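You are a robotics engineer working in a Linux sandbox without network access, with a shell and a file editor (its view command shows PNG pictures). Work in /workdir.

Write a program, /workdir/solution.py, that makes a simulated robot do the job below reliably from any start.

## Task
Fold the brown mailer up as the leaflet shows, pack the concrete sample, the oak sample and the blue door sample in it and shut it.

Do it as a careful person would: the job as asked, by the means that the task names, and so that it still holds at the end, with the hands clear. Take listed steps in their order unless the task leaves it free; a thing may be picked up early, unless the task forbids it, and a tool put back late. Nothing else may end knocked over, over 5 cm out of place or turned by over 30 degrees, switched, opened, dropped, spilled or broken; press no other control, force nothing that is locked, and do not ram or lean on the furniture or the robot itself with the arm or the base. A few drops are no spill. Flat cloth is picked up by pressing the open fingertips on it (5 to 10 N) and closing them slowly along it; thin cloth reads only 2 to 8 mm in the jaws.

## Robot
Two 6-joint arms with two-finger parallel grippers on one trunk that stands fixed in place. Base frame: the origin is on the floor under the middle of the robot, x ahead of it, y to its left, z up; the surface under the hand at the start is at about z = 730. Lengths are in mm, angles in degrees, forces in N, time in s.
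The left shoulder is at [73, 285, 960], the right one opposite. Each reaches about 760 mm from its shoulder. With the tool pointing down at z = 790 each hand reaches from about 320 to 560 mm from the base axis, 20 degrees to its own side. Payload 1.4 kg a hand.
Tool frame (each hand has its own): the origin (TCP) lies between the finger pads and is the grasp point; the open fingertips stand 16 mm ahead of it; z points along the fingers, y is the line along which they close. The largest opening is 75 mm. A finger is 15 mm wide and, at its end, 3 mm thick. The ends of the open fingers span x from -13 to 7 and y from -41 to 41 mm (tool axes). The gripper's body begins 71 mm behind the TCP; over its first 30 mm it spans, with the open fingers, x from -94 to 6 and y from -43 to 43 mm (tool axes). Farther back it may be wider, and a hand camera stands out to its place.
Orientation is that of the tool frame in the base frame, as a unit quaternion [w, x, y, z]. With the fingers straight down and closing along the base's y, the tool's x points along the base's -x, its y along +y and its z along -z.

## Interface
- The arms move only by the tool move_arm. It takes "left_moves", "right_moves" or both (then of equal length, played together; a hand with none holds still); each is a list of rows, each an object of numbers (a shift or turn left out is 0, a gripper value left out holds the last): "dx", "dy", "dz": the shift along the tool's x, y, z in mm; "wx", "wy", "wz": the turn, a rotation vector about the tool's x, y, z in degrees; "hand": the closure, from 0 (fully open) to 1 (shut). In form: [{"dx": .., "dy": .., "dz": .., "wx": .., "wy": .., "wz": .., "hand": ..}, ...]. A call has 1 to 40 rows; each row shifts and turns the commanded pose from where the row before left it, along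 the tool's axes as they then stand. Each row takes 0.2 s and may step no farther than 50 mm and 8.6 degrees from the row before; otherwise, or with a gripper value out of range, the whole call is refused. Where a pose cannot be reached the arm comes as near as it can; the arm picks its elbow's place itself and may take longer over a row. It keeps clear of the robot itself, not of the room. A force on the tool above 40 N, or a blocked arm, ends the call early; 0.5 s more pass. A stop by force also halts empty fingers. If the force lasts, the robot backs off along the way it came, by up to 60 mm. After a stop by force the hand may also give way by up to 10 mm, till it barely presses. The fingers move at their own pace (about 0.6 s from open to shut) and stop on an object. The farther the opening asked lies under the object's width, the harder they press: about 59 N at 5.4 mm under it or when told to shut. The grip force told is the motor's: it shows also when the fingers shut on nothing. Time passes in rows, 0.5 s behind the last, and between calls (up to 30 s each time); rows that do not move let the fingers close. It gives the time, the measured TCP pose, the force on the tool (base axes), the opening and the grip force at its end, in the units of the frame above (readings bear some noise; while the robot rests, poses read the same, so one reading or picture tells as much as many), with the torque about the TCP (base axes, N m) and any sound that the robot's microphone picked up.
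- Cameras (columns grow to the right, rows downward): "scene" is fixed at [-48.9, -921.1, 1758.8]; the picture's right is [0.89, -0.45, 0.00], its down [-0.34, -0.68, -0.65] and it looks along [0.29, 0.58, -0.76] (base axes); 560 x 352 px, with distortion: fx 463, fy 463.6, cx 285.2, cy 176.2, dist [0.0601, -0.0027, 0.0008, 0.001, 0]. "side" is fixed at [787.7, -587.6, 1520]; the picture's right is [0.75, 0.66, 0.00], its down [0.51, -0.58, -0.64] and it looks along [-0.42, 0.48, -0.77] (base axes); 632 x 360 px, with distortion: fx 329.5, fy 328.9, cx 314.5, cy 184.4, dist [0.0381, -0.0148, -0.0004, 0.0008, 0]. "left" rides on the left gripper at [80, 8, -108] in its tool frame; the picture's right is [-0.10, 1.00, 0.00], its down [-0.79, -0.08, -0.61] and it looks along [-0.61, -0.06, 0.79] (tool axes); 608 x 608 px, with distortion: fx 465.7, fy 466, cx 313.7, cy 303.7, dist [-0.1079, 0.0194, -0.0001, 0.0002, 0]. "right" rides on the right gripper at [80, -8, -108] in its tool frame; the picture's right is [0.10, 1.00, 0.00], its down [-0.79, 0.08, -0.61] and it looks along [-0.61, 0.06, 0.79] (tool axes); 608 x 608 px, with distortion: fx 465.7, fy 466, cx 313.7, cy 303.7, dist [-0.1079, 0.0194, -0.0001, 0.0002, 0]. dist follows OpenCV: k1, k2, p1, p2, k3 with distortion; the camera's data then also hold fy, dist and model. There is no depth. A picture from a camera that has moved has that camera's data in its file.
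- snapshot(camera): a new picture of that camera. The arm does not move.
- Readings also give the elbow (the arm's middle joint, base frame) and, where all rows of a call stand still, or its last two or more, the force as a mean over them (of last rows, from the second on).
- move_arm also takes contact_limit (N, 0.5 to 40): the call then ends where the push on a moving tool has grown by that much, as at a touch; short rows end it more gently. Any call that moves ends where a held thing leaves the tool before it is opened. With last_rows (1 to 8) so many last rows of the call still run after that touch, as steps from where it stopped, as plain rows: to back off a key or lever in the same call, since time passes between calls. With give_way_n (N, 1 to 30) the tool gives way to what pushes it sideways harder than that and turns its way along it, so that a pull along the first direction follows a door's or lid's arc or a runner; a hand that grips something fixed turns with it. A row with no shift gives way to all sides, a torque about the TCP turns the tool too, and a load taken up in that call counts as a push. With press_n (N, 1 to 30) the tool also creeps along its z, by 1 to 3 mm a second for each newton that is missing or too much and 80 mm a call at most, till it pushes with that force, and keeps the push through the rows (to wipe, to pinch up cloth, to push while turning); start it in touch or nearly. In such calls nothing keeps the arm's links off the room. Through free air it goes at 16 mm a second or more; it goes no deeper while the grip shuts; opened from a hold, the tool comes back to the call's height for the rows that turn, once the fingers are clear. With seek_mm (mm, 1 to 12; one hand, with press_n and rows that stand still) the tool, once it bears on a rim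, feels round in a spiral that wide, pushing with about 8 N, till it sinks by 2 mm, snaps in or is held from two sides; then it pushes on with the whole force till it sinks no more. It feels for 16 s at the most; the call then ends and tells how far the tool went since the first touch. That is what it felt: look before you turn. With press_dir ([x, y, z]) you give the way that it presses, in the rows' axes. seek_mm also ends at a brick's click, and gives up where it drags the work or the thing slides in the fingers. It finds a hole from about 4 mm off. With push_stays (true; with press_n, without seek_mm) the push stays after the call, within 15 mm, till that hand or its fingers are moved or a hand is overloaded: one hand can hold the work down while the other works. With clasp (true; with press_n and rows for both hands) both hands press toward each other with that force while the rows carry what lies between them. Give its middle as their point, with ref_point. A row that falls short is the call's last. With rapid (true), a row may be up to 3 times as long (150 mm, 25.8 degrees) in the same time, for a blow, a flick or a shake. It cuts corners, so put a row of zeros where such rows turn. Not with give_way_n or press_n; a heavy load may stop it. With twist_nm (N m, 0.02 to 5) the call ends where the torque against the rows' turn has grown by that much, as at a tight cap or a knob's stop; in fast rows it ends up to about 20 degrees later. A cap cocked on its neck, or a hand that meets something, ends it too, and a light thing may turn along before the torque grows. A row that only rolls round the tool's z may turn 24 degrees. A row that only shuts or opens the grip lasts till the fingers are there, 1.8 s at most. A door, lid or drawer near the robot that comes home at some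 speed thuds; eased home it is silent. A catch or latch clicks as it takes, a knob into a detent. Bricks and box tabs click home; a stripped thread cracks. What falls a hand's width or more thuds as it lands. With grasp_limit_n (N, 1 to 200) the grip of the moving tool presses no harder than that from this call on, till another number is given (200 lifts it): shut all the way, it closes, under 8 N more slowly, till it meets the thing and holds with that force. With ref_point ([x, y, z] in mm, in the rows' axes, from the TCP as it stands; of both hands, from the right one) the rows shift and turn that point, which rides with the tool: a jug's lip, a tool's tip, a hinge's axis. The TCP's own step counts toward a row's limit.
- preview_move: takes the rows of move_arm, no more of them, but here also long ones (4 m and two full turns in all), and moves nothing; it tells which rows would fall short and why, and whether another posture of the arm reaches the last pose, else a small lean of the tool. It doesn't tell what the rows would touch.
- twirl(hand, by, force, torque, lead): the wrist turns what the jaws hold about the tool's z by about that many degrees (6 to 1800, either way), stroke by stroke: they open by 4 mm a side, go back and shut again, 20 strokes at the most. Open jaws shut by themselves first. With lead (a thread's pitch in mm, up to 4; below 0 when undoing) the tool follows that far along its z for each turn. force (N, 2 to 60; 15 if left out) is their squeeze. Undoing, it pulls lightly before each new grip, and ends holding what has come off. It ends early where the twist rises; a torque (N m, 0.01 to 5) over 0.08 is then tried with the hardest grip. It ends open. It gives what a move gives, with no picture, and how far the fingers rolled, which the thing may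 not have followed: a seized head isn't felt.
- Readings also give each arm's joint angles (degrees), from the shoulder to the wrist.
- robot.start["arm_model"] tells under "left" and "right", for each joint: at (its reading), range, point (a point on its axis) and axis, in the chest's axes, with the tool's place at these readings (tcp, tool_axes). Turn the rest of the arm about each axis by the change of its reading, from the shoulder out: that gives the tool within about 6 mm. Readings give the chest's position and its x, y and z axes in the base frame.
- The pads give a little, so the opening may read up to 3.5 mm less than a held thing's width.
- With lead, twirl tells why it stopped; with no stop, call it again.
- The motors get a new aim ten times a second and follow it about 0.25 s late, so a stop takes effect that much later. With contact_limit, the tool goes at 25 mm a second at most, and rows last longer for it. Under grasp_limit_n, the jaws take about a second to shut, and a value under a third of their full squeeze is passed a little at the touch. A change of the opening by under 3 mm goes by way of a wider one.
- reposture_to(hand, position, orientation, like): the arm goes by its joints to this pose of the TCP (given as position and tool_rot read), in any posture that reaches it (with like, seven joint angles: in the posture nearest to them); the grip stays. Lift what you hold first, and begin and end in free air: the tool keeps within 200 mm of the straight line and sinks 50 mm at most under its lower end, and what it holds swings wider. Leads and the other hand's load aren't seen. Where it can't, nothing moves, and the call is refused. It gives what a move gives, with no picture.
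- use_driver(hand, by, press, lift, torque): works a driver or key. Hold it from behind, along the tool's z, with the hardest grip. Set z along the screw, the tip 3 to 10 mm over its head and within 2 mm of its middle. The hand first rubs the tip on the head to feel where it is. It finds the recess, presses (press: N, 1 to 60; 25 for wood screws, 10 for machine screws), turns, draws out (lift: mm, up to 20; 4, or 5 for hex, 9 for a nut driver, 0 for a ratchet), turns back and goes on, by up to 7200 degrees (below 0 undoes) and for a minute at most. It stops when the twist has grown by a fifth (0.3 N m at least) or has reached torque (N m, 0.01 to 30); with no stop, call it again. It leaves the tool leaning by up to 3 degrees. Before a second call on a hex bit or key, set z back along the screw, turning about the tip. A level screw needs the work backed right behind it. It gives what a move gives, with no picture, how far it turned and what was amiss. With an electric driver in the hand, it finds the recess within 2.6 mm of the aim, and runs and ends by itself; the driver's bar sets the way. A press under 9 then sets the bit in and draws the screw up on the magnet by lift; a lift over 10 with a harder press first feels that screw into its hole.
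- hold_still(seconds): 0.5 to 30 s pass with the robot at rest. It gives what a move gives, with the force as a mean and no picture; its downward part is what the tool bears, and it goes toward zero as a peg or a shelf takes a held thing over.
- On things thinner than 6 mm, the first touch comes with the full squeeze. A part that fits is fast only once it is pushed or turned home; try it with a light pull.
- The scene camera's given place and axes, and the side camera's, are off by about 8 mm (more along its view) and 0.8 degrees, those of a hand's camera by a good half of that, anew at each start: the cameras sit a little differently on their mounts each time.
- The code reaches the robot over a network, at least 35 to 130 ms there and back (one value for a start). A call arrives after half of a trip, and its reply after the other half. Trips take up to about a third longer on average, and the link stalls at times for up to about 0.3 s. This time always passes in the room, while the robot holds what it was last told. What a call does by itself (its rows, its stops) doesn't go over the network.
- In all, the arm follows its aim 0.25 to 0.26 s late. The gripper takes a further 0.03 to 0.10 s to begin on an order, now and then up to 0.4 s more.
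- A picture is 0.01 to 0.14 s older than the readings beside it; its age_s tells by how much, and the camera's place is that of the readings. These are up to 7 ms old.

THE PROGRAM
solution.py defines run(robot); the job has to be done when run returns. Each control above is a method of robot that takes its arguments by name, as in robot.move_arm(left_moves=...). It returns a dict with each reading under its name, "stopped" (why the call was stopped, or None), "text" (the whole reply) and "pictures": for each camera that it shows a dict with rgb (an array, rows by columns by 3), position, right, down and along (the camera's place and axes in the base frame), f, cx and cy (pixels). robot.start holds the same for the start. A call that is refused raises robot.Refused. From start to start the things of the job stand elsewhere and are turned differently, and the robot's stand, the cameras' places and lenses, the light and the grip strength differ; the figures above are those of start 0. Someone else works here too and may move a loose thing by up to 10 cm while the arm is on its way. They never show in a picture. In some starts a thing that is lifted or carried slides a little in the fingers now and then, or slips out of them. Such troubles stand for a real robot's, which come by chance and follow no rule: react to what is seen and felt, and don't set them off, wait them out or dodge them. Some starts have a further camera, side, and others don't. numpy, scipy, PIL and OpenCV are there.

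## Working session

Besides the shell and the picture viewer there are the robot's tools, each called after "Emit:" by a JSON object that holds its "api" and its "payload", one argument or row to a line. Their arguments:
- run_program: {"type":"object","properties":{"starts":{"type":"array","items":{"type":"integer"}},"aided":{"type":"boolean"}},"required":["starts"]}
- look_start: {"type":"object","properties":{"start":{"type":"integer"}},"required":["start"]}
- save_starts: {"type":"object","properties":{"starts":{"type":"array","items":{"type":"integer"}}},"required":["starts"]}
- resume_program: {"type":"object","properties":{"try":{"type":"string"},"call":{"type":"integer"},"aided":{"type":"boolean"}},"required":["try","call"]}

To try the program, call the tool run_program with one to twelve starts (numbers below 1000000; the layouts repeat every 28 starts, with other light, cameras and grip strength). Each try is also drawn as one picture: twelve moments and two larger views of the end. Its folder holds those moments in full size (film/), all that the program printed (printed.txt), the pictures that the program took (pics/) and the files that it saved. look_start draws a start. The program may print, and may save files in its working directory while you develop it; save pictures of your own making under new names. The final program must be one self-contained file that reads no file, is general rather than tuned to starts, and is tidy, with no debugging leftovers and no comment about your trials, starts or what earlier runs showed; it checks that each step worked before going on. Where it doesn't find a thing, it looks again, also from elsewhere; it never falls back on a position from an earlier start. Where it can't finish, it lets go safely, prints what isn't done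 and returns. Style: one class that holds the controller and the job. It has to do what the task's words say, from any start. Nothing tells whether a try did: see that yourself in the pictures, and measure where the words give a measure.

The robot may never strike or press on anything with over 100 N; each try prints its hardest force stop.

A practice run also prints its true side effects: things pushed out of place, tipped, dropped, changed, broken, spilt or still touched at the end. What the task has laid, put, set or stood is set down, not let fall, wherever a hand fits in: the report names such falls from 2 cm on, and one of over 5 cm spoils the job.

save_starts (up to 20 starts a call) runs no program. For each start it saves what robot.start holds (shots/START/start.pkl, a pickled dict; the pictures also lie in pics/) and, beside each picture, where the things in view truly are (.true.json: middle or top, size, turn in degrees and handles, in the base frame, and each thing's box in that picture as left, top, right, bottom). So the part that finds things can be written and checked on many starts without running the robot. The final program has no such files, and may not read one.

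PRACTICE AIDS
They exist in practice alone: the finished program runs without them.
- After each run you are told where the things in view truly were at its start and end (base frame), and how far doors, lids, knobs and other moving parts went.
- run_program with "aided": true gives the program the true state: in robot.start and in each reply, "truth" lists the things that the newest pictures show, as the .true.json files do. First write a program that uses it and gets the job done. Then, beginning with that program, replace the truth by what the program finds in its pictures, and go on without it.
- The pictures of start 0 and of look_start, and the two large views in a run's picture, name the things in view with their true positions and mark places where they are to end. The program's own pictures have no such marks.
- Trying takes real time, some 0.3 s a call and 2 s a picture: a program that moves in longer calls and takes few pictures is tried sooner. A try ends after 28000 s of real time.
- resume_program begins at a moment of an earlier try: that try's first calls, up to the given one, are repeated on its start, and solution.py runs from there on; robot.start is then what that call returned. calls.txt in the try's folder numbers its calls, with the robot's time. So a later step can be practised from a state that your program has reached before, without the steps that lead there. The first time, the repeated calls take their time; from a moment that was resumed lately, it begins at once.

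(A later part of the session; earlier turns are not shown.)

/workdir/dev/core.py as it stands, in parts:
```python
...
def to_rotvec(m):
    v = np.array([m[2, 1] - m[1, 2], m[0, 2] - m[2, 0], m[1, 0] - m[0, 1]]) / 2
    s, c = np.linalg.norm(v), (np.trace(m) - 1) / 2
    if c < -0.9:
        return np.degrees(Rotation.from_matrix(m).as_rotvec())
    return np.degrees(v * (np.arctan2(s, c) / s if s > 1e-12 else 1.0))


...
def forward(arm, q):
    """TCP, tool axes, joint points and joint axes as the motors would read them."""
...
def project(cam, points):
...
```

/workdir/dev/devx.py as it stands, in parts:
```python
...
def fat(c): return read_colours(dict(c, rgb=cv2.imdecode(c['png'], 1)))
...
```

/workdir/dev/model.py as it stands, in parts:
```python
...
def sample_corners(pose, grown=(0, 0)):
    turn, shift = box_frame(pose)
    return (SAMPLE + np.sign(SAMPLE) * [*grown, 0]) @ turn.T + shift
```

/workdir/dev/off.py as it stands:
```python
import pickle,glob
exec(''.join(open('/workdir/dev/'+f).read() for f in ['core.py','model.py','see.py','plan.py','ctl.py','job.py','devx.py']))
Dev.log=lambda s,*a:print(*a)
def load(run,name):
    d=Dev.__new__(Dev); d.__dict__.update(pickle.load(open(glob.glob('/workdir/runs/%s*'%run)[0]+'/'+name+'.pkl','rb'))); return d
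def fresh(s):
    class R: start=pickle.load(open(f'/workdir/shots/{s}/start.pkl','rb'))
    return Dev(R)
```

```bash
cd /workdir/dev; cat > c.py <<'E'
exec(open('/workdir/dev/off.py').read())
for s in (5,7):
    arms,data=pickle.load(open(f'/workdir/runs/064_start{s}/fric.pkl','rb'))
    print(s,len(data))
    for i in range(0,len(data),4):
        o=[]
        for hand,q0,path,q1 in data[i:i+4]:
            a,A=forward(arms[hand],q1)[:2]; b,B=forward(arms[hand],path[-1])[:2]; c=forward(arms[hand],path[-2] if len(path)>1 else q0)[0]
            o.append('e(%4.1f %4.1f %4.1f) r%.1f d(%3.0f %3.0f %3.0f)'%(*(a-b),np.linalg.norm(to_rotvec(A@B.T)),*(b-c)))
        print(hand[0],'%3.0f'%np.linalg.norm(b[:2]-arms[hand]['point'][0][:2]),' | '.join(o))
E
python c.py
```

```text
5 112
l 431 e(-1.2  0.6  0.7) r0.3 d(  3  -6 -24) | e( 0.6  0.8  0.1) r0.3 d( -7  -1  -4) | e( 0.8 -0.3 -0.2) r0.3 d( -4  -3  -2) | e(-1.4 -0.8 -0.8) r0.2 d(  3   9  -1)
l 548 e(-0.6  2.5 -2.1) r0.6 d( 16   1  12) | e(-0.7  0.5 -0.3) r0.3 d(  7   0   6) | e( 0.8  0.9 -0.7) r0.3 d( -4  -1   5) | e(-0.8  1.2 -0.2) r0.3 d(  6  -5   6)
l 526 e( 0.1  1.0 -0.8) r0.4 d( -7  -6   1) | e( 0.5  1.1  0.6) r0.4 d(  7   6   1) | e(-0.2  1.0  0.2) r0.2 d( -7  -0   4) | e(-1.2  1.4 -1.2) r0.4 d( -5   2   2)
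l 583 e( 0.7  0.3  1.9) r0.4 d(  3  -3  -2) | e(-0.8  0.9 -1.7) r0.3 d( -7   3  -5) | e(-0.9 -1.4  1.1) r0.5 d(  6   6   2) | e(-1.6  1.4 -3.4) r0.2 d( -9   0   3)
l 572 e( 0.2 -1.1  2.6) r0.2 d(  6   5   3) | e( 0.4  0.6  0.6) r0.4 d( -2  -5  -5) | e( 0.0  1.2 -1.9) r0.4 d(  4   4   8) | e( 1.4  1.8  1.5) r0.3 d( -3   7  -1)
l 550 e( 0.1  1.3 -2.9) r0.4 d( -5  -2   2) | e(-0.5  0.7  0.9) r0.2 d(  1   2  -4) | e( 0.8  0.2  1.1) r0.3 d( -6  -6   2) | e( 0.3  1.5 -0.9) r0.4 d(  2   5  -0)
l 388 e( 0.1  2.0 -1.9) r0.6 d( -4  13   1) | e( 0.4  1.3 -1.3) r0.4 d( -1  -5   7) | e( 0.7  0.2  1.3) r0.5 d( -2   0  -5) | e( 0.6  0.7  0.6) r0.4 d( -2  -0  -6)
l 524 e(-1.0 -3.4  2.5) r0.4 d(-10 -14   9) | e(-0.5 -1.6 -1.9) r0.1 d(  7   4   4) | e(-0.1  0.1 -0.3) r0.3 d(  0   6   2) | e(-0.7 -0.4  1.0) r0.2 d(  2  -1  -6)
l 425 e(-2.3  0.4 -3.4) r0.4 d(-13  23   3) | e(-1.2  1.3  0.7) r0.5 d( -2  -8  -5) | e( 0.7  1.0  1.2) r0.2 d(  7  -0  -2) | e(-0.5  0.4 -0.9) r0.4 d(  7  -5  -2)
l 439 e(-0.8 -0.8  1.4) r0.2 d(-10  -8   6) | e(-0.4 -1.0 -0.3) r0.2 d( -3   8   1) | e(-0.8  0.1  1.0) r0.1 d(  7  -2   2) | e(-0.2  1.1 -0.0) r0.3 d( -1   4  -1)
l 566 e(-2.9  1.2  1.2) r0.5 d( 10  -2   0) | e(-0.7  1.2  1.4) r0.4 d( -4  -3  -6) | e( 0.5  0.4  1.6) r0.1 d(  5   6  -5) | e( 1.7 -0.3  1.6) r0.3 d( -5  -7  -4)
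l 471 e(-0.7  0.3  0.2) r0.2 d(  2   4   6) | e(-0.6 -1.1  0.5) r0.5 d(  7   1  -1) | e(-1.9  0.5 -0.3) r0.6 d(  8  -1  -4) | e( 1.0  0.3  1.0) r0.6 d(  4  -1   9)
l 513 e(-0.3  0.6  0.8) r0.3 d(-10 -18  10) | e(-0.6 -1.4  1.8) r0.6 d(  5  -4  -1) | e(-0.9 -0.2  0.7) r0.4 d( -4  -2   8) | e( 2.1 -3.9  1.0) r1.4 d(  4  -3  -5)
l 589 e(-2.3 -1.4  0.0) r0.6 d(  4   9   4) | e(-0.8 -1.1  3.9) r0.2 d(  8  -3  -3) | e(-0.8 -1.2  3.0) r0.2 d( -2  -9   0) | e( 0.4 -1.7  2.8) r0.3 d( -4  -4  -3)
r 380 e(-0.1 -0.0  0.9) r0.3 d( -8  13 -14) | e(-0.7  0.4 -0.2) r0.2 d(  7  -4   3) | e( 0.2  0.0 -0.8) r0.3 d( -5   3   5) | e(-0.7 -2.0  0.1) r0.2 d(  1   1  -8)
r 389 e(-0.3  0.3  0.3) r0.5 d( -5   3  16) | e( 0.0  0.2 -1.4) r0.5 d( -2  -3   7) | e( 1.8 -1.3  0.7) r0.1 d( -7   6   1) | e( 1.0 -1.6  1.2) r0.5 d( -3  -1  -4)
r 342 e( 1.0  0.1 -2.0) r0.2 d( -2  -5  10) | e( 0.8 -1.4  0.2) r0.1 d( -2   5  -3) | e( 0.2 -0.8 -1.2) r0.3 d(  0  -2   3) | e(-0.7 -0.7  0.1) r0.2 d( -6   3  -1)
r 449 e(-0.0  0.4  0.2) r0.3 d(  6   5  15) | e( 1.2  0.4 -2.3) r0.3 d( -4   1   6) | e(-1.0  1.1  0.8) r0.1 d(  2  -1  -9) | e( 0.0  1.0 -1.8) r0.1 d( -1  -0   7)
r 483 e( 0.1 -0.4  0.8) r0.2 d(  0 -17   4) | e( 1.0 -0.7  0.1) r0.4 d( -1  -4   2) | e(-0.1 -0.4 -0.5) r0.2 d(  3   4  -6) | e( 0.9  0.3  1.1) r0.4 d(  8   4  -2)
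r 394 e( 1.1 -0.3  0.6) r0.3 d(-13   9  14) | e( 0.1 -0.3 -2.2) r0.3 d(  2  -2   4) | e( 0.4  0.4  0.4) r0.3 d(  6  -4  -3) | e( 0.8 -0.5 -0.2) r0.4 d(  7   5   1)
r 405 e( 0.1  0.3 -0.3) r0.5 d(  3   1   7) | e(-0.5  0.4 -0.7) r0.5 d( -3  -6  -4) | e( 1.3  1.3  1.0) r0.2 d( -6   2   5) | e( 0.7  1.4  0.1) r0.3 d( -5  -3  -6)
r 314 e( 1.2  1.7 -2.1) r0.4 d( -8 -13   9) | e( 0.9  0.6 -0.7) r0.1 d( -7   7  -2) | e( 0.1  1.1 -1.0) r0.1 d(  1   0   7) | e( 1.5 -0.5 -0.5) r0.4 d( -1  -8  -2)
r 374 e( 0.4 -0.5  0.0) r0.3 d(  4  -1  -3) | e(-0.6 -1.6 -0.5) r0.4 d(  5   4  -1) | e( 0.4 -0.4 -0.2) r0.3 d(  8  -1  -5) | e(-0.4  0.2  0.2) r0.4 d( -1   4  -4)
r 396 e( 1.2 -0.7  0.0) r0.2 d(  6  -8   8) | e(-0.4 -1.4 -1.6) r0.3 d( -6   5  -0) | e( 0.6 -0.6 -1.5) r0.2 d( -3   5   6) | e( 0.6 -0.8  0.4) r0.4 d(  3   8   4)
r 481 e( 1.4 -1.4  2.3) r0.3 d( -9  31  -6) | e( 0.8 -1.4  1.4) r0.2 d(  3   5  -1) | e( 0.4 -1.5 -0.6) r0.3 d( -2  -5  -5) | e( 1.3 -0.6  0.9) r0.2 d(  5  -0   3)
r 306 e(-0.2  1.8  0.5) r0.3 d( -8 -20  13) | e( 1.0  1.0 -1.1) r0.2 d( -5  -1  -2) | e( 1.6  0.9  0.1) r0.2 d( -1  -8  -3) | e( 2.0 -0.1  0.2) r0.2 d( -1   6   1)
r 419 e( 0.1 -0.9 -0.7) r0.4 d(  8  12  10) | e( 1.7 -0.7  0.1) r0.3 d(  2   2   7) | e(-0.5  0.6  0.6) r0.4 d( -3   1  -4) | e( 0.5 -0.2 -0.3) r0.2 d( -5  -3  -1)
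r 438 e( 0.4  3.2 -0.2) r0.6 d(-22  22   6) | e( 0.3  0.0 -0.3) r0.2 d(  5   2  -7) | e( 1.2  0.3  1.3) r0.5 d( -4   7   2) | e( 0.1  0.5 -0.5) r0.4 d( -1   3   5)
7 112
l 438 e(-0.4 -0.3  0.0) r0.5 d(  4  -6 -25) | e( 0.5 -0.3 -1.3) r0.3 d( -7  -1  -4) | e( 0.6 -0.1 -0.6) r0.3 d( -4  -3  -2) | e(-0.2  0.1 -1.2) r0.2 d(  3   8  -0)
l 554 e(-1.1  0.8 -1.4) r0.6 d( 16   0  12) | e( 0.2 -0.9  1.1) r0.4 d(  8   2   6) | e( 1.0 -0.2  0.1) r0.5 d( -4  -1   5) | e(-0.3  0.3  0.2) r0.5 d(  6  -5   6)
l 524 e(-1.0 -0.1 -1.3) r0.3 d( -7  -7   1) | e( 0.7 -1.0  1.6) r0.4 d(  7   5   1) | e(-0.3 -0.8 -1.3) r0.3 d( -7  -0   4) | e(-0.4 -0.6 -1.6) r0.4 d( -5   2   2)
l 587 e( 0.4 -1.0  1.6) r0.1 d(  3  -3  -2) | e( 0.1  0.6 -0.8) r0.4 d( -6   5  -5) | e( 0.4 -0.8 -0.2) r0.1 d(  6   5   3) | e( 0.1 -0.0 -1.3) r0.3 d( -9   0   3)
l 417 e( 0.3 -0.3 -1.1) r0.4 d(-11  12   4) | e( 0.6 -0.1 -0.4) r0.2 d( -3   7  -1) | e( 0.1 -0.6 -0.0) r0.2 d(  6  -2  -3) | e( 1.3 -0.6  0.4) r0.1 d(  2   9   1)
l 552 e( 0.4 -0.4  1.3) r0.5 d( -4 -14   4) | e( 0.3 -0.4  1.8) r0.2 d(  1   3  -8) | e( 0.7 -0.9  0.7) r0.4 d( -6  -6   2) | e(-0.9 -0.3 -0.2) r0.1 d(  1   5  -0)
l 386 e( 1.0  0.0  0.2) r0.4 d( -4  12   1) | e( 0.2 -0.9 -0.6) r0.5 d( -1  -5   6) | e( 0.7 -0.2  0.6) r0.2 d( -2   1  -5) | e( 0.6 -0.4 -0.2) r0.3 d( -2  -0  -6)
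l 523 e( 0.6 -0.9  1.3) r0.3 d( -9 -14   9) | e( 1.2 -0.1 -1.0) r0.2 d(  7   4   4) | e( 0.7 -0.2 -0.6) r0.2 d(  0   5   2) | e( 0.4  0.0  1.5) r0.2 d(  2  -1  -6)
l 425 e( 0.6  0.5 -0.3) r0.5 d(-13  22   3) | e( 1.0  0.3  1.6) r0.3 d( -2  -8  -5) | e( 0.8 -0.5  0.6) r0.0 d(  7  -0  -2) | e( 0.6 -0.5  1.1) r0.3 d(  7  -5  -2)
l 442 e( 0.6 -0.4  0.2) r0.4 d( -9  -8   6) | e(-0.8 -1.1 -0.2) r0.4 d( -3   8   1) | e( 1.1 -1.1  1.1) r0.3 d(  7  -2   2) | e( 0.9 -0.2 -0.3) r0.2 d( -3   6  -1)
l 561 e( 0.8 -0.8  1.2) r0.4 d( 10  -3  -0) | e( 0.3 -0.7 -1.1) r0.5 d( -4  -3  -6) | e( 0.5 -0.3 -0.4) r0.3 d(  5   6  -5) | e( 0.1 -0.4  1.7) r0.5 d( -5  -7  -4)
l 478 e( 0.1 -1.1  0.8) r0.4 d(  3   3   5) | e(-0.1 -1.3  1.2) r0.4 d(  7   1  -1) | e( 0.1 -0.6  1.1) r0.5 d(  8  -1  -4) | e(-0.4 -0.3  0.8) r0.5 d(  2   0   7)
l 531 e( 0.2  0.0  2.4) r0.4 d(-10 -18   9) | e( 1.1 -0.4  1.2) r0.5 d(  5  -4  -1) | e(-0.9  0.5 -0.7) r0.3 d(  0  -8   8) | e(-0.6 -0.4  1.9) r0.2 d( 10 -10 -14)
l 588 e( 0.0 -0.3  0.2) r0.3 d(  3   9   3) | e( 1.1 -0.8  2.6) r0.4 d(  5  -4  -3) | e( 0.8  0.0  2.2) r0.3 d( -2  -9   0) | e( 0.5  0.5  1.8) r0.1 d( -4  -4  -3)
r 373 e(-0.2  0.1  0.4) r0.4 d( -9  12 -11) | e( 0.5  0.6  1.1) r0.1 d(  7  -4   3) | e( 0.1  0.6 -1.1) r0.5 d( -5   4   5) | e(-0.3 -1.0 -0.6) r0.4 d(  1   1  -8)
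r 389 e(-0.3 -0.6  0.7) r0.5 d( -5   4  14) | e(-1.0  0.6 -1.1) r0.4 d( -2  -3   7) | e( 0.5 -1.2  1.2) r0.5 d( -7   6   1) | e( 0.7 -0.7  0.7) r0.7 d( -3  -1  -4)
r 336 e(-0.3 -0.6 -0.9) r0.4 d( -2  -5  10) | e( 0.6 -0.2  0.7) r0.2 d( -1   6  -3) | e( 0.4  0.2  0.0) r0.2 d(  0  -3   3) | e( 0.5 -0.1 -0.0) r0.3 d( -6   3  -1)
r 451 e(-0.5  0.0 -0.0) r0.3 d(  6   6  16) | e( 0.2 -0.0 -0.8) r0.3 d( -4   1   6) | e(-1.0  0.3  0.6) r0.2 d(  2  -1  -9) | e( 0.2  0.3 -1.2) r0.2 d( -1  -0   7)
r 478 e(-1.0 -1.5  0.0) r0.1 d( -0 -18   5) | e( 0.5 -0.3 -0.7) r0.1 d(  0  -3   3) | e(-1.5 -1.0  0.3) r0.3 d(  3   4  -5) | e(-0.5 -0.2  1.7) r0.5 d(  8   4  -1)
r 395 e(-1.0 -0.6  1.7) r0.5 d(-13  10  14) | e(-1.1  0.6  0.1) r0.3 d(  2  -2   4) | e(-0.6  0.1  0.6) r0.2 d(  6  -5  -2) | e(-0.1  0.6 -0.1) r0.3 d(  8   6   1)
r 401 e(-0.0 -0.1  0.5) r0.3 d(  2   1   8) | e(-0.7 -0.2 -0.6) r0.5 d( -3  -6  -4) | e( 1.0  0.9  0.7) r0.3 d( -6   2   5) | e( 0.2 -0.3  0.0) r0.2 d( -5  -3  -5)
r 308 e( 1.1 -0.4  0.8) r0.3 d( -9 -13   8) | e( 0.1 -0.5  0.8) r0.3 d( -7   7  -2) | e( 0.5 -0.4  0.1) r0.2 d(  1   0   7) | e( 0.7  0.7  0.4) r0.2 d( -1  -8  -2)
r 370 e( 0.9  0.1  0.6) r0.3 d(  4  -1  -2) | e( 0.1 -0.2  0.3) r0.4 d(  6   5  -1) | e( 0.0 -0.6  0.2) r0.3 d(  8  -2  -5) | e( 0.6  0.2  1.0) r0.4 d( -1   5  -4)
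r 389 e( 0.1  1.6 -0.4) r0.3 d(  6  -8   8) | e(-0.1 -0.9  0.1) r0.5 d( -6   6  -0) | e( 0.8 -0.3  0.6) r0.3 d( -3   5   6) | e( 0.8  0.1  1.2) r0.4 d(  3   8   4)
r 478 e( 1.4 -0.8  1.4) r0.6 d(-10  32  -7) | e( 1.5 -0.7  1.7) r0.4 d(  3   5  -1) | e(-0.7  0.0 -1.0) r0.4 d( -2  -5  -5) | e( 0.6 -0.1  1.1) r0.3 d(  5  -0   3)
r 300 e( 0.6  1.0 -0.4) r0.3 d( -9 -20  13) | e( 0.5  0.5 -0.0) r0.4 d( -5  -1  -2) | e(-0.5  0.7  0.0) r0.5 d( -1  -8  -2) | e( 0.7  0.2  1.1) r0.2 d( -1   6   0)
r 417 e(-1.3 -0.6 -1.6) r0.6 d(  8  12  10) | e(-0.2  1.0 -0.6) r0.6 d(  2   2   7) | e( 0.2  0.1  0.3) r0.4 d( -3   1  -4) | e(-0.5  0.6 -0.2) r0.5 d( -5  -3  -1)
r 437 e(-0.1  0.2 -0.6) r0.6 d(-24  23   7) | e( 0.7 -0.4 -0.3) r0.4 d(  5   2  -7) | e( 0.4  0.5  0.3) r0.2 d( -5   8   2) | e( 0.4  0.1 -0.9) r0.2 d( -0   3   6)
```

```bash
cd /workdir/runs; ls -d 06*; grep -n "STEP roll" 063_start5/log.txt | head; awk '/STEP roll/{f=1} f' 063_start5/log.txt | cut -c1-200 | head -50
```

```text
060_start17
061_start17
062_start1
062_start11
062_start9
063_start0
063_start23
063_start26
063_start4
063_start5
063_start7
064_start5
064_start7
349:776 STEP roll the right side wall
375:838 STEP roll the right side wall
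407:874 STEP roll the right side wall
776 STEP roll the right side wall
779    roll_side>grip_ear>fly l(10 98 126) e(1 -2 5) F(-3 3 -0) w52  
780    roll_side>grip_ear l(45 103 52) e(-0 3 1) F(-1 -0 0) w52  
782    roll_side>grip_ear l(45 102 51) e(-0 2 1) F(1 0 1) w2 box(-1 6 0) Lbe=90 
784    roll_side>grip_ear l(26 103 35) e(-5 3 -7) F(-5 4 24) w2 Lbe=91 back=88 
788    roll_side>tip_lid_back>fly r(1 -38 135) e(-1 -3 4) F(-1 -1 2) w0 box(1 5 0)  
790    roll_side>tip_lid_back r(100 -36 137) e(0 -1 6) F(-4 0 3) w0 box(3 4 1) Lbe=90 lid=-27 tuck=12 
793      
794    roll_side>tip_lid_back r(14 -39 146) e(-0 -4 3) F(2 0 -1) w0 Rfe=88 lid=-12 
803    roll_side>slip_under>fly r(2 -280 58) e(2 -1 10) F(-3 2 2) w0  
804    roll_side>slip_under r(-1 -266 20) e(-1 -3 9) F(2 -2 -1) w0  
806    roll_side>slip_under r(1 -246 9) e(1 -9 4) F(1 -4 -0) w0  
818    roll_side>glide r(15 -90 35) e(3 1 8) F(-1 1 2) w34 Lbe=91 Rt=66 Ro=90 Ri=88 Rfe=90 
819    roll_side r(14 -97 34) e(4 3 8) F(1 1 1) w34 Rt=65 Ro=89 Ri=96 Rfe=89 
820    roll_side r(13 -100 33) e(3 -0 7) F(0 0 0) w8 Rt=66 Ro=90 Ri=114 Rfe=90 
822    roll_side r(13 -100 29) e(3 -1 9) F(-1 2 6) w9 Rt=67 Ri=113 
824    roll_side r(11 -100 27) e(1 -0 7) F(1 1 1) w11 Rt=62 Ri=116 back=89 
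826    roll_side>let_go l(32 100 44) e(1 -0 2) F(2 -3 -0) w2 Lbe=90 back=88 
827    roll_side>let_go l(32 100 44) e(1 0 2) F(0 -0 -0) w30  
828    roll_side>let_go>lift_off l(-36 102 112) e(0 2 2) F(1 -2 -1) w30 front=83 
829    roll_side>let_go r(11 -100 27) e(1 -1 7) F(1 0 1) w11 Ri=117 
831    roll_side>let_go r(11 -101 26) e(1 -2 6) F(-1 0 0) w30 box(2 -7 1) Rt=54 Ro=89 Ri=106 Rbe=89 Rfe=89 back=82 
832    roll_side>let_go>lift_off r(-51 -101 98) e(-0 -2 5) F(1 1 -2) w30 box(-53 -17 -6) tilt16 Lo=2 Rt=52 Ri=105 
835    look>park>watch_from l(-163 267 323) e(-3 1 -1) F(1 -0 0) w75 tilt16 lid=-11 
838    look>park>watch_from r(-164 -177 331) e(2 2 6) F(1 0 -1) w75 box(-144 -141 20) Lfe=88 Rt=36 Ri=69 Rbe=88 Rfe=88 back=68 
838 LOOK 24 [ 289.4 -271.6   21.1] off [ 2.1  1.  -0.1] n 463 Rt=36+46 Ro=89-19 Ri=69+28 Rbe=88-2 Rfe=88+2 lid=-11-1 back=68+1 front=83+0
838 STEP roll the right side wall
838 STEP move the mailer
838 MISS fly right [ 247. -348.  843.] 26.7 [ -13.   -6.  137.   57.   75. -116.]
843    carry>fly r(-64 -51 122) e(-2 -1 9) F(-0 0 0) w49 box(2 1 -0) Ro=48 
843 MISS right [ 247. -335.  826.] 4.2 [ -12.   -4.  141.   52.   74. -116.]
843 MISS right [ 245. -330.  808.] 8.4 [ -12.   -2.  144.   47.   73. -116.]
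843 MISS right [ 242. -326.  791.] 12.6 [ -11.    0.  146.   42.   73. -116.]
843 MISS right [ 240. -321.  774.] 16.7 [ -10.    4.  149.   36.   72. -116.]
844    carry r(-62 -26 52) e(-1 -3 9) F(-1 -1 2) w49 Lo=0 
844 MISS right [ 241. -318.  774.] 8.3 [ -10.    4.  149.   36.   72. -116.]
844 MISS right [ 240. -321.  774.] 16.7 [ -10.    4.  149.   36.   72. -116.]
846    carry r(-62 -26 53) e(-1 -2 9) F(-1 -0 1) w3 box(4 -4 -4) back=67 front=90 
846 MISS right [ 241. -318.  774.] 8.3 [ -10.    3.  149.   36.   72. -116.]
846 MISS right [ 240. -321.  775.] 16.7 [ -10.    3.  149.   37.   72. -116.]
846 MISS right [ 246. -313.  775.] 12.1 [  -9.    4.  148.   36.   70. -116.]
846 MISS right [ 251. -306.  775.] 7.7 [  -8.    5.  147.   36.   69. -116.]
846 MISS right [ 257. -299.  775.] 3.2 [  -8.    6.  146.   36.   67. -116.]
852    carry r(90 71 52) e(-23 -7 8) F(-4 -3 20) w2 box(156 72 -21) Rt=35 front=92 
853    carry r(-66 -33 48) e(-2 -5 5) F(2 0 -1) w49 box(-21 -18 0) front=86 
855    carry>lift_off r(-67 -57 113) e(-0 -3 4) F(-0 0 -1) w49  
857    look>park>watch_from r(-158 -176 331) e(3 3 5) F(0 0 -2) w74  
857 LOOK 25 [ 411.9 -152.1    0. ] off [-2.9  4.1 -0. ] n 404 Ro=48+43 front=86-4
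857 STEP move the mailer
860    carry>fly r(-68 -59 118) e(-1 -3 5) F(1 0 0) w49 box(-3 4 -0)  
```

```bash
cd /workdir/runs; awk '/STEP roll/{f=1} f' 063_start0/log.txt | cut -c1-200 | head -52
```

```text
708 STEP roll the right side wall
710    roll_side>grip_ear>fly l(12 99 123) e(-0 -1 0) F(-2 2 -0) w52  
712    roll_side>grip_ear l(46 101 51) e(-0 1 1) F(-4 5 -0) w52  
713    roll_side>grip_ear l(46 100 52) e(-0 0 1) F(0 0 1) w2 Lbe=90 
716    roll_side>grip_ear l(26 106 34) e(-4 6 -8) F(-6 2 25) w2 box(-4 -1 1) back=88 
719    roll_side>tip_lid_back>fly r(-0 -36 131) e(-2 -1 -0) F(-0 0 1) w0  
721    roll_side>tip_lid_back r(100 -34 133) e(-0 1 2) F(-5 0 3) w0 box(9 -9 7) Lbe=84 lid=-18 tuck=13 
724      
726    roll_side>tip_lid_back r(13 -37 142) e(-1 -2 -1) F(2 0 -0) w0 lid=-4 
733    roll_side>slip_under>fly r(-2 -280 48) e(-2 -1 -1) F(2 -2 -1) w0  
734    roll_side>slip_under r(-2 -265 8) e(-2 -2 -3) F(-0 -0 1) w0  
736    roll_side>slip_under r(-2 -254 4) e(-2 -17 0) F(-2 -19 13) w0 Ri=12 
748    roll_side>glide r(17 -92 31) e(5 -0 4) F(-1 -0 1) w34 box(7 -7 5) Lo=1 Lbe=86 Ro=90 Rfe=90 Rt=99 Ri=55 
750    roll_side r(16 -96 30) e(6 4 4) F(3 2 -1) w34 Ri=56 
750    roll_side r(13 -101 29) e(3 -2 3) F(-2 -2 3) w9 box(7 -4 4) Lo=0 Lbe=88 Rt=72 Ri=108 
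752    roll_side r(14 -101 24) e(4 -2 4) F(-3 -2 10) w10 Rt=81 Ri=99  heard: click, click
754    roll_side r(10 -101 21) e(0 -2 1) F(-0 -0 -1) w14 Rt=82 Ri=98 
756    roll_side>let_go l(35 101 46) e(4 1 3) F(0 -0 -1) w2 Lbe=87 
756    roll_side>let_go l(33 101 43) e(3 1 1) F(1 -1 -1) w30  
758    roll_side>let_go>lift_off l(-36 98 110) e(1 -2 0) F(1 -1 -2) w30 back=87 
759    roll_side>let_go r(9 -101 20) e(-1 -2 0) F(0 -1 -0) w11  
760    roll_side>let_go r(9 -101 20) e(-1 -2 0) F(-1 -0 0) w30 Ri=97 
762    roll_side>let_go>lift_off r(-48 -101 90) e(3 -2 -3) F(2 -1 -1) w30  
764    look>park>watch_from l(-160 258 333) e(3 1 -1) F(0 -1 -1) w75 lid=-3 
767    look>park>watch_from r(-163 -175 332) e(-0 -2 -3) F(-0 1 -1) w75  
767 LOOK 21 [ 449.5 -132.1    4.3] off [-5.5 -0.5 -0.3] n 579 Lbe=87+4 front=86-1 back=87+1 Ro=90+1 Rfe=90-0 lid=-3-2 Rbe=90+0 Rt=82+2 Ri=97-0
770     box(-6 -1 -0)  
770 MARK right {'Li': 12, 'Lt': 1, 'Lo': 0, 'Lfe': 72, 'Lbe': 87, 'front': 86, 'Lw': 0, 'back': 87, 'Ro': 90, 'Rfe': 90, 'lid': -3, 'Rbe': 90, 'tuck': 13, 'Rw': 0, 'Rt': 82, 'Ri': 97}
770 STEP roll the left side wall
770 STEP move the mailer
772    carry>fly r(-68 -56 110) e(-0 -0 -4) F(-2 -0 2) w49  
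774    carry r(-64 -27 43) e(-0 1 -1) F(-1 -1 1) w49  
775    carry r(-64 -27 42) e(-0 1 -1) F(-0 -1 -0) w2 box(-3 -1 -0)  
778    carry r(-87 -21 44) e(-2 -1 0) F(1 -0 -0) w2 box(-25 -0 -4) tilt1  
780    carry r(-66 -29 43) e(-2 -1 -1) F(-1 1 0) w49 box(-5 -4 0) lid=-2 
781    carry>lift_off r(-69 -58 108) e(-2 -3 -0) F(-1 0 -2) w49  
783    look>park>watch_from r(-153 -174 333) e(0 -1 -3) F(-0 1 -2) w75  
783 LOOK 22 [ 430.9 -132.1   -0.3] off [-5.9 -2.   0.3] n 526 
787    roll_side>brace>fly r(-59 -100 102) e(-2 -1 1) F(1 -1 1) w36 box(-6 -2 0)  
789    roll_side>brace r(10 -100 21) e(-0 -0 0) F(-3 -1 5) w36 box(-3 -1 0) Rt=83 Ri=96 
792    roll_side>brace r(12 -99 22) e(2 1 1) F(-1 1 3) w9 box(1 -1 -1) Rt=85 Ri=95 
793    roll_side>brace r(7 -100 16) e(-3 -1 -4) F(-8 0 25) w9 Rt=86 
796    roll_side>tip_lid_back>fly l(4 35 132) e(3 -0 0) F(-1 2 1) w0 Ri=94 
799    roll_side>tip_lid_back l(100 37 135) e(-0 2 3) F(-5 2 2) w0 back=84 lid=-18 
801      
803    roll_side>tip_lid_back l(18 35 143) e(4 -0 0) F(1 -3 -2) w0 lid=-4 
807    roll_side>slip_under>fly l(2 278 48) e(2 -1 -0) F(-0 1 1) w0 Li=11 
808    roll_side>slip_under l(1 261 11) e(1 -2 -0) F(-1 1 2) w0  
810    roll_side>slip_under l(0 243 4) e(0 6 -1) F(-4 13 10) w0 Li=12 Rt=87 
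823    roll_side>glide l(18 89 33) e(6 -2 6) F(-1 3 3) w33 Li=63 Lt=90 Lo=90 Lfe=90 Lbe=90 Rt=88 Ri=92 
824    roll_side l(17 93 31) e(7 -7 5) F(3 -3 0) w33 Li=66 Lo=89 Lfe=89 Lbe=89 front=84 
825    roll_side l(15 100 31) e(5 1 5) F(1 -1 3) w8 Li=111 Lt=69 Lo=90 Lfe=90 Lbe=90 Rt=89 
```

```bash
cd /workdir/runs; for s in 5 0 23; do echo start $s; for h in l r; do grep "park>watch_from $h" 063_start$s/log.txt | sed -E 's/^([0-9]+).* e(\([^)]*\)).*/\1\2/' | tr '\n' ' '; echo; done; done; sed -n 1,5p 063_start5/calls.txt | cut -c1-300; cat 063_start5/printed.txt | head -20
```

```text
start 5
7(-0 -1 -1) 42(-1 -1 1) 130(1 1 3) 150(3 -1 1) 177(0 3 3) 197(-2 -1 2) 214(-1 -1 0) 238(2 -1 1) 291(-3 1 2) 315(-2 -1 2) 350(-0 -0 -0) 412(-0 -3 0) 468(-2 -0 1) 502(-1 1 1) 559(1 -1 1) 595(2 -0 -1) 639(3 2 2) 666(2 -1 -1) 693(-3 -1 -1) 717(2 3 -3) 744(-0 3 -0) 771(1 0 2) 835(-3 1 -1) 919(-1 1 -1) 
4(-1 -1 -1) 68(-1 -0 -1) 147(2 1 3) 174(3 3 0) 194(4 -0 1) 211(2 -1 -1) 256(2 -1 1) 288(-1 1 2) 318(-0 1 -1) 353(-0 0 -2) 371(-1 0 0) 408(1 0 0) 432(-3 3 0) 465(1 3 2) 507(1 1 3) 523(-0 2 1) 555(3 0 2) 592(-0 -1 1) 612(2 2 -1) 636(-1 2 0) 663(1 1 3) 690(2 1 4) 720(1 -0 4) 747(1 3 3) 774(-0 2 4) 838(2 2 6) 857(3 3 5) 872(-0 0 -0) 874(0 0 2) 922(2 0 -1) 
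start 0
7(-2 -1 -1) 40(2 2 -0) 143(2 -1 2) 166(-0 4 0) 193(2 4 0) 212(-2 4 0) 234(-2 3 2) 285(1 -1 -3) 310(-2 -1 -2) 344(1 -1 -2) 403(2 -4 -2) 459(-1 1 -1) 492(-1 1 0) 548(0 1 -2) 584(2 -1 -1) 626(3 2 -1) 652(-2 -0 1) 677(-0 1 -1) 703(3 3 -2) 764(3 1 -1) 838(5 4 -1) 936(3 0 -1) 971(3 1 0) 999(4 0 -2) 1051(5 3 2) 1096(5 3 1) 
4(2 -1 1) 63(1 3 -0) 164(1 -3 -1) 190(1 0 -0) 209(4 0 -0) 252(3 -3 -3) 282(0 4 -2) 312(2 3 -1) 347(0 2 -0) 363(1 1 1) 400(1 3 -1) 422(6 -1 -0) 456(1 -2 -2) 497(3 -1 -2) 512(1 -1 -1) 544(1 -5 -0) 580(2 -4 -1) 599(1 3 -1) 623(-0 0 -3) 650(2 -3 -0) 679(1 -4 -2) 706(0 -3 -0) 767(-0 -2 -3) 783(0 -1 -3) 840(1 -3 1) 857(1 -3 0) 967(0 -4 -0) 1003(2 -4 0) 1020(0 -2 -1) 1091(-1 -4 -1) 
start 23
7(1 1 -1) 41(-0 -0 0) 96(-2 -0 -1) 163(3 1 2) 183(-0 1 1) 203(-1 -1 2) 220(0 1 1) 244(3 -3 1) 296(-0 -2 1) 322(1 -1 1) 346(1 -1 -1) 379(2 -1 0) 440(1 -3 -0) 494(-1 -4 1) 527(-0 -0 0) 583(-1 1 -0) 617(-3 -0 -0) 659(-2 -1 -0) 686(-2 -0 -1) 710(-1 -1 2) 735(-2 1 -1) 762(1 -0 2) 787(-1 -0 -2) 813(-1 1 -1) 877(-1 -1 -1) 926(0 -0 -1) 1024(1 -1 -1) 1059(-4 -0 -1) 1089(-3 -0 -1) 1136(-1 -0 -1) 1180(-3 2 -1) 1215(-1 1 -2) 
4(-1 -2 -1) 68(-1 -1 -1) 180(2 1 -1) 200(-1 1 -1) 217(1 -0 -0) 263(0 1 0) 293(1 2 0) 319(1 -1 -1) 349(-1 -1 -1) 382(-1 -2 -1) 400(-0 -1 -1) 436(-2 1 2) 458(-1 -1 -1) 491(1 1 0) 532(2 0 1) 548(2 2 0) 579(1 0 1) 614(-0 -1 -1) 633(1 3 1) 657(0 1 -1) 683(-1 1 2) 712(-1 1 0) 738(-0 -0 -2) 764(2 -0 2) 790(2 2 2) 816(-1 2 0) 880(-2 -1 1) 928(0 -0 -0) 946(-1 1 3) 1055(0 -0 3) 1093(1 0 2) 1110(1 1 0) 1175(0 1 1) 1212(-0 1 1) 
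1 0.9 s reposture_to
2 1.7 s reposture_to
3 4.3 s move_arm
4 6.8 s move_arm
5 6.9 s snapshot
While I tried to roll the right side wall: a pose was out of reach
Stopped: I could not roll the right side wall. Not done: folding the mailer, packing the samples, shutting the mailer.
t922 {'Li': 10, 'Lbe': 86, 'Lfe': 88, 'Rt': 32, 'Ro': 33, 'Ri': 62, 'Rbe': 89, 'Rfe': 85, 'lid': -11, 'back': 74, 'tuck': 12, 'front': 85}
```

```bash
cd /workdir/runs; ls 063_start5 | grep -v look | head -30; for s in 4 26; do cat 063_start$s/printed.txt | cut -c1-250 | head -20; done; grep -n -B3 -A3 "tip_lid_back" 063_start4/log.txt | cut -c1-220 | head -40
```

```text
calls.txt
cleared.pkl
ears.pkl
film
film.png
flat.pkl
front.pkl
log.txt
peeled.pkl
pics
printed.txt
samples0077.pkl
samples0122.pkl
sighted.pkl
solution.py
walls.pkl
While I tried to roll the right side wall: a pose was out of reach
While I tried to roll the right side wall: a pose was out of reach
While I tried to roll the right side wall: a pose was out of reach
Stopped: I could not roll the right side wall. Not done: folding the mailer, packing the samples, shutting the mailer.
t812 {'front': 84, 'Lfe': 70, 'back': 79, 'Lt': 1, 'Lbe': 89, 'Li': 11, 'Rfe': 88, 'Rbe': 92, 'lid': 10, 'Rt': 1, 'Ri': 11, 'tuck': 27}
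While I tried to move the samples out of the blank's way: stopped in row 13 (left hand): the arm was blocked (forearm on something outside); the commanded pose is now the measured one
While I tried to move the samples out of the blank's way: stopped in row 3 (left hand): the force on the tool passed its limit at 40 N (the readings are from after the stop); the commanded pose is now the measured one
While I tried to roll the right side wall: a pose was out of reach
While I tried to move the mailer: stopped in row 26 (right hand): the arm was blocked; the commanded pose is now the measured one
Stopped: I could not roll the right side wall. Not done: folding the mailer, packing the samples, shutting the mailer.
t1196 {'Ri': 65, 'Rt': 37, 'tuck': 14, 'Ro': 33, 'Rbe': 90, 'lid': -13, 'Rw': -1, 'Rfe': 88, 'back': 69, 'Lbe': 88, 'front': 85, 'Lt': -1, 'Li': 9, 'Lfe': 72}
342-733    roll_side>grip_ear l(44 100 51) e(-2 0 1) F(-3 4 1) w52  
343-734    roll_side>grip_ear l(44 100 52) e(-1 0 2) F(0 -1 1) w2  
344-737    roll_side>grip_ear l(24 103 35) e(-6 3 -8) F(-5 2 25) w2 box(1 1 1) back=87 Lbe=89 
345:741    roll_side>tip_lid_back>fly r(5 -43 134) e(-0 -0 0) F(-0 -1 1) w0 back=88 Lbe=90 
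346-743    withdraw>let_go l(31 101 44) e(0 1 1) F(-2 1 -0) w2 Lbe=89 
347-744    withdraw>let_go l(29 100 44) e(-1 -0 2) F(0 -0 1) w12 back=79 
348-746    withdraw>let_go>lift_off l(-37 99 109) e(-1 -1 -0) F(2 -3 -1) w12  
--
357-762    roll_side>grip_ear l(36 100 48) e(-1 0 1) F(-2 2 -0) w52  
358-763    roll_side>grip_ear l(36 100 47) e(-1 -0 1) F(-1 1 0) w2 box(-3 2 1) Lbe=90 Rbe=92 
359-766    roll_side>grip_ear l(25 102 35) e(-5 2 -8) F(-4 2 25) w2 back=88 
360:770    roll_side>tip_lid_back>fly r(3 -42 134) e(0 0 0) F(0 -0 0) w0  
361-772    withdraw>let_go l(31 100 43) e(0 0 1) F(-1 1 0) w2 box(-1 2 1)  
362-773    withdraw>let_go l(29 101 42) e(-2 1 -1) F(-1 2 0) w12 back=79 
363-774    withdraw>let_go>lift_off l(-37 100 110) e(-1 0 -0) F(1 -4 -1) w12  
--
372-790    roll_side>grip_ear l(36 101 48) e(-1 1 2) F(-2 1 2) w52  
373-791    roll_side>grip_ear l(36 99 48) e(-1 -1 2) F(-4 3 1) w2 box(-1 1 1) Lbe=89 
374-794    roll_side>grip_ear l(24 103 34) e(-6 3 -9) F(-6 2 25) w2 back=87 Lbe=90 
375:798    roll_side>tip_lid_back>fly r(3 -43 134) e(0 -1 0) F(0 0 0) w0 back=88 
376-800    withdraw>let_go l(31 100 44) e(1 0 1) F(-2 4 2) w2 box(1 1 2) back=87 Lbe=89 
377-801    withdraw>let_go l(31 99 44) e(0 -1 1) F(0 -1 0) w12 back=79 
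378-802    withdraw>let_go>lift_off l(-37 100 109) e(-0 -0 -1) F(1 -3 -0) w12  
```

```bash
cd /workdir/runs; grep -v "^[0-9]*    " 063_start26/log.txt | cut -c1-200 | head -90
```

```text
7 blank [ 545. -170. -150.] 1.68
7 sight left 345
7 sight right 295
23 sight left 84
26 sight left 208
30 sight left 164
33 sight left 148
37 sight left 184
46 sight right 103
50 sight right 234
53 sight right 207
56 sight right 147
60 sight right 160
65 sight left 346
65 sight right 284
65 sights [7, 7] [1.3 1.1 1.4 1.5 2.  1.8 2.  1.4 1.5 1.7 1.3 2.1 1.6 2.2 2.3 1.6] [ 549.9 -141.6 -150. ] [ 550.1 -141.2 -150. ]
70 MARK sighted {'Ri': 0, 'Rt': 0, 'tuck': 0, 'Ro': 0, 'Rbe': 0, 'lid': 0, 'Rw': 0, 'Lw': 0, 'Rfe': 0, 'back': 0, 'Lbe': 0, 'front': 0, 'Lo': 0, 'Lt': 0, 'Li': 0, 'Lfe': 0}
75 SAMPLES | concrete 0,2/0 0.91 0.00 0.00 | oak 281,292/12 0.39 0.34 0.12 | blue 0,1/-2 0.85 0.34 0.00
85 SAMPLES | concrete -0,2/-2 0.91 0.00 0.00 | oak 281,292/12 0.39 0.34 0.12 | blue -1,0/-0 0.88 0.34 0.00
97 SAMPLES | concrete -0,2/-2 0.91 0.00 0.00 | oak 281,292/12 0.39 0.34 0.12 | blue -0,0/-0 0.88 0.34 0.00
111 SAMPLES | concrete 0,2/-1 0.90 0.37 0.28 | oak 281,292/12 0.39 0.34 0.12 | blue -0,0/-0 0.88 0.34 0.00
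111 aside concrete [390.5 154.   -3.8] 48 (0, 28, 0) [348.  210.  -17.4]
134 close concrete [390.  152.5  -4.5] 0,0/-2 0.90
147 close concrete [344.5 208.  -17.4] 0,0/-0 0.89
147 nudge oak [744.  628.    1.5] [-95.3 -55.    0. ] [np.float64(-59.013605576670194), np.float64(41.3069080234164)]
147 MISS fly left [696. 604. 787.] 8.0 [-25.  80.  29.  23.  92.  -0.]
165 MISS left [709. 610. 770.] 19.9 [-25.  82.  29.  21.  92.  -0.]
165 MISS left [730. 621. 754.] 43.0 [-25.  83.  29.  19.  92.  -0.]
165 MISS left [700. 607. 754.] 10.2 [-25.  93.  10.  28.  92.  -0.]
165 MISS left [705. 609. 753.] 18.3 [-25.  93.  10.  28.  92.  -0.]
165 MISS left [711. 612. 752.] 23.9 [-25.  93.  10.  28.  92.  -0.]
165 MISS left [716. 614. 752.] 29.4 [-25.  93.  10.  27.  92.  -0.]
165 MISS left [721. 617. 751.] 34.9 [-25.  93.  10.  27.  92.  -0.]
165 MISS left [726. 619. 750.] 40.3 [-25.  93.  10.  27.  92.  -0.]
165 MISS left [732. 622. 749.] 45.7 [-25.  94.  10.  26.  92.  -0.]
165 MISS left [737. 624. 748.] 51.2 [-25.  94.  10.  26.  92.  -0.]
165 MISS left [737. 624. 748.] 51.2 [-25.  94.  10.  26.  92.  -0.]
165 MISS left [737. 624. 748.] 51.2 [-25.  94.  10.  26.  92.  -0.]
171 MISS left [710. 575. 855.] 4.8 [-23.  77.  21.  31.  87.   1.]
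171 MISS left [710. 575. 875.] 9.7 [-23.  81.   8.  40.  87.   1.]
178 LOOK 1 [ 553.9 -142.1 -149.9] off [ 2.1 -0.2  0.9] n 625 
185 SAMPLES | concrete 0,2/-1 0.93 0.00 0.00 | oak 281,291/12 0.45 0.36 0.10 | blue 0,0/-2 0.84 0.36 0.02
193 SAMPLES | concrete 0,2/-0 0.93 0.00 0.00 | oak 281,291/12 0.45 0.37 0.10 | blue -0,0/-0 0.87 0.37 0.02
206 SAMPLES | concrete 0,2/-0 0.93 0.00 0.00 | oak 281,291/12 0.45 0.37 0.10 | blue -0,0/-0 0.87 0.37 0.02
220 SAMPLES | concrete 0,2/-0 0.93 0.22 0.18 | oak 281,291/12 0.45 0.37 0.11 | blue -0,0/-0 0.87 0.37 0.06
220 nudge oak [744.  627.    1.5] [-95.3 -55.    0. ] [np.float64(-58.762000379377994), np.float64(41.48550702323957)]
220 MISS fly left [696. 603. 787.] 9.1 [-25.  89.   9.  34.  92.  -0.]
253 MISS left [709. 610. 770.] 25.0 [-25.  91.   9.  32.  92.  -0.]
253 MISS left [730. 620. 754.] 45.3 [-25.  93.   9.  28.  92.  -0.]
253 MISS left [700. 606. 755.] 6.7 [-25.  94.   8.  28.  92.  -0.]
253 MISS left [705. 608. 754.] 17.2 [-25.  93.   9.  28.  92.  -0.]
253 MISS left [711. 611. 753.] 23.1 [-25.  93.   9.  28.  92.  -0.]
253 MISS left [716. 613. 752.] 28.9 [-25.  93.   9.  28.  92.  -0.]
253 MISS left [721. 616. 751.] 34.6 [-25.  94.   9.  28.  92.  -0.]
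253 MISS left [726. 618. 750.] 40.3 [-25.  94.   9.  27.  92.  -0.]
253 MISS left [732. 621. 749.] 46.0 [-25.  94.   9.  27.  92.  -0.]
253 MISS left [737. 623. 748.] 51.7 [-25.  94.   9.  27.  92.  -0.]
253 MISS left [737. 623. 748.] 51.7 [-25.  94.   9.  27.  92.  -0.]
253 MISS left [737. 623. 748.] 51.7 [-25.  94.   9.  27.  92.  -0.]
257 MISS left [703. 606. 868.] 5.2 [-24.  76.  21.  29.  92.  -0.]
257 MISS left [703. 606. 888.] 11.4 [-24.  80.   9.  38.  92.  -0.]
257 MISS left [703. 606. 908.] 16.4 [-24.  78.   9.  40.  92.  -0.]
264 LOOK 2 [ 552.  -141.3 -149.9] off [0.9 1.5 0.9] n 629 
271 SAMPLES | concrete 0,2/0 0.92 0.04 0.00 | oak -120,-126/-6 0.37 0.30 0.10 | blue 1,0/-1 0.85 0.37 0.00
280 SAMPLES | concrete -0,2/0 0.93 0.04 0.00 | oak -120,-126/-6 0.37 0.30 0.10 | blue -1,0/-0 0.88 0.37 0.00
291 SAMPLES | concrete -0,2/0 0.93 0.04 0.00 | oak -120,-126/-6 0.37 0.30 0.10 | blue -1,0/-0 0.88 0.37 0.00
304 SAMPLES | concrete 0,2/-0 0.92 0.14 0.00 | oak -119,-126/-7 0.37 0.30 0.10 | blue -1,0/-0 0.88 0.37 0.11
326 LOOK 3 [ 551.9 -141.2 -149.9] off [0.8 1.6 0.9] n 628 
328 MARK cleared {'Ri': 0, 'Rt': 0, 'tuck': 0, 'Ro': 0, 'Rbe': 0, 'lid': 0, 'Rw': 0, 'Lw': 0, 'Rfe': 0, 'back': 0, 'Lbe': 0, 'front': 0, 'Lo': 0, 'Lt': 0, 'Li': 0, 'Lfe': 0}
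328 STEP move the mailer
328 slide [ 551.9 -141.2 -149.9] 15 15 [array([ -40., -160.,    5.]), array([ 40., 100.,   5.])]
348 LOOK 4 [ 418.8 -113.  -156. ] off [1.9 2.4 1. ] n 396 
348 STEP move the mailer
348 slide [ 418.8 -113.  -156. ] 29 29 [array([-80., -20.,   5.]), array([120., 100.,   5.])]
372 LOOK 5 [ 386.3  -73.5 -118.4] off [4.1 1.8 0.4] n 398 
372 STEP move the mailer
372 slide [ 386.3  -73.5 -118.4] 12 12 [array([-100.,   20.,    5.]), array([200., 140.,   5.])]
392 LOOK 6 [ 360.   -77.9 -113.5] off [4.1 0.8 0.5] n 378 
392 STEP move the mailer
392 slide [ 360.   -77.9 -113.5] 7 7 [array([-120.,    0.,    5.]), array([200., 140.,   5.])]
410 LOOK 7 [ 367.7  -84.  -111.9] off [2.7 1.4 0.9] n 377 
410 STEP move the mailer
410 slide [ 367.7  -84.  -111.9] 9 9 [array([-100.,   20.,    5.]), array([200., 140.,   5.])]
429 LOOK 8 [ 366.5  -82.8 -107.6] off [3.2 0.4 0.6] n 391 
429 STEP move the mailer
429 slide [ 366.5  -82.8 -107.6] 7 7 [array([-120.,   40.,    5.]), array([200., 140.,   5.])]
447 LOOK 9 [ 366.4  -81.2 -105. ] off [2.8 0.4 1. ] n 390 
447 STEP move the mailer
447 slide [ 366.4  -81.2 -105. ] 6 6 [array([-120.,   40.,    5.]), array([200., 140.,   5.])]
465 LOOK 10 [ 370.1  -82.4 -101.7] off [3.6 0.6 0.7] n 399 
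```

```bash
cd /workdir/dev; cat > c.py <<'E'
exec(open('/workdir/dev/off.py').read())
d=pickle.load(open('/workdir/runs/063_start26/samples0111.pkl','rb'))
ims=[]
t=[v for k,v in d['things'].items() if k.startswith('oak')][0]; print(t)
for c in d['cams']:
    c=fat(c); im=c['rgb'].copy()
    p=project(c,sample_corners([*t['centre'][:2],t['yaw']+90])[:4]); 
    cv2.circle(im,tuple(p.mean(0).astype(int).tolist()),45,(255,0,0),1)
    ims.append(im)
cv2.imwrite('/tmp/a.png',np.vstack([np.hstack(ims[:3]),np.hstack(ims[3:6])])[...,::-1])
E
python c.py
```

```text
Traceback (most recent call last):
  File "/workdir/dev/c.py", line 2, in <module>
    d=pickle.load(open('/workdir/runs/063_start26/samples0111.pkl','rb'))
                  ~~~~^^^^^^^^^^^^^^^^^^^^^^^^^^^^^^^^^^^^^^^^^^^^^^^^^^
FileNotFoundError: [Errno 2] No such file or directory: '/workdir/runs/063_start26/samples0111.pkl'
```

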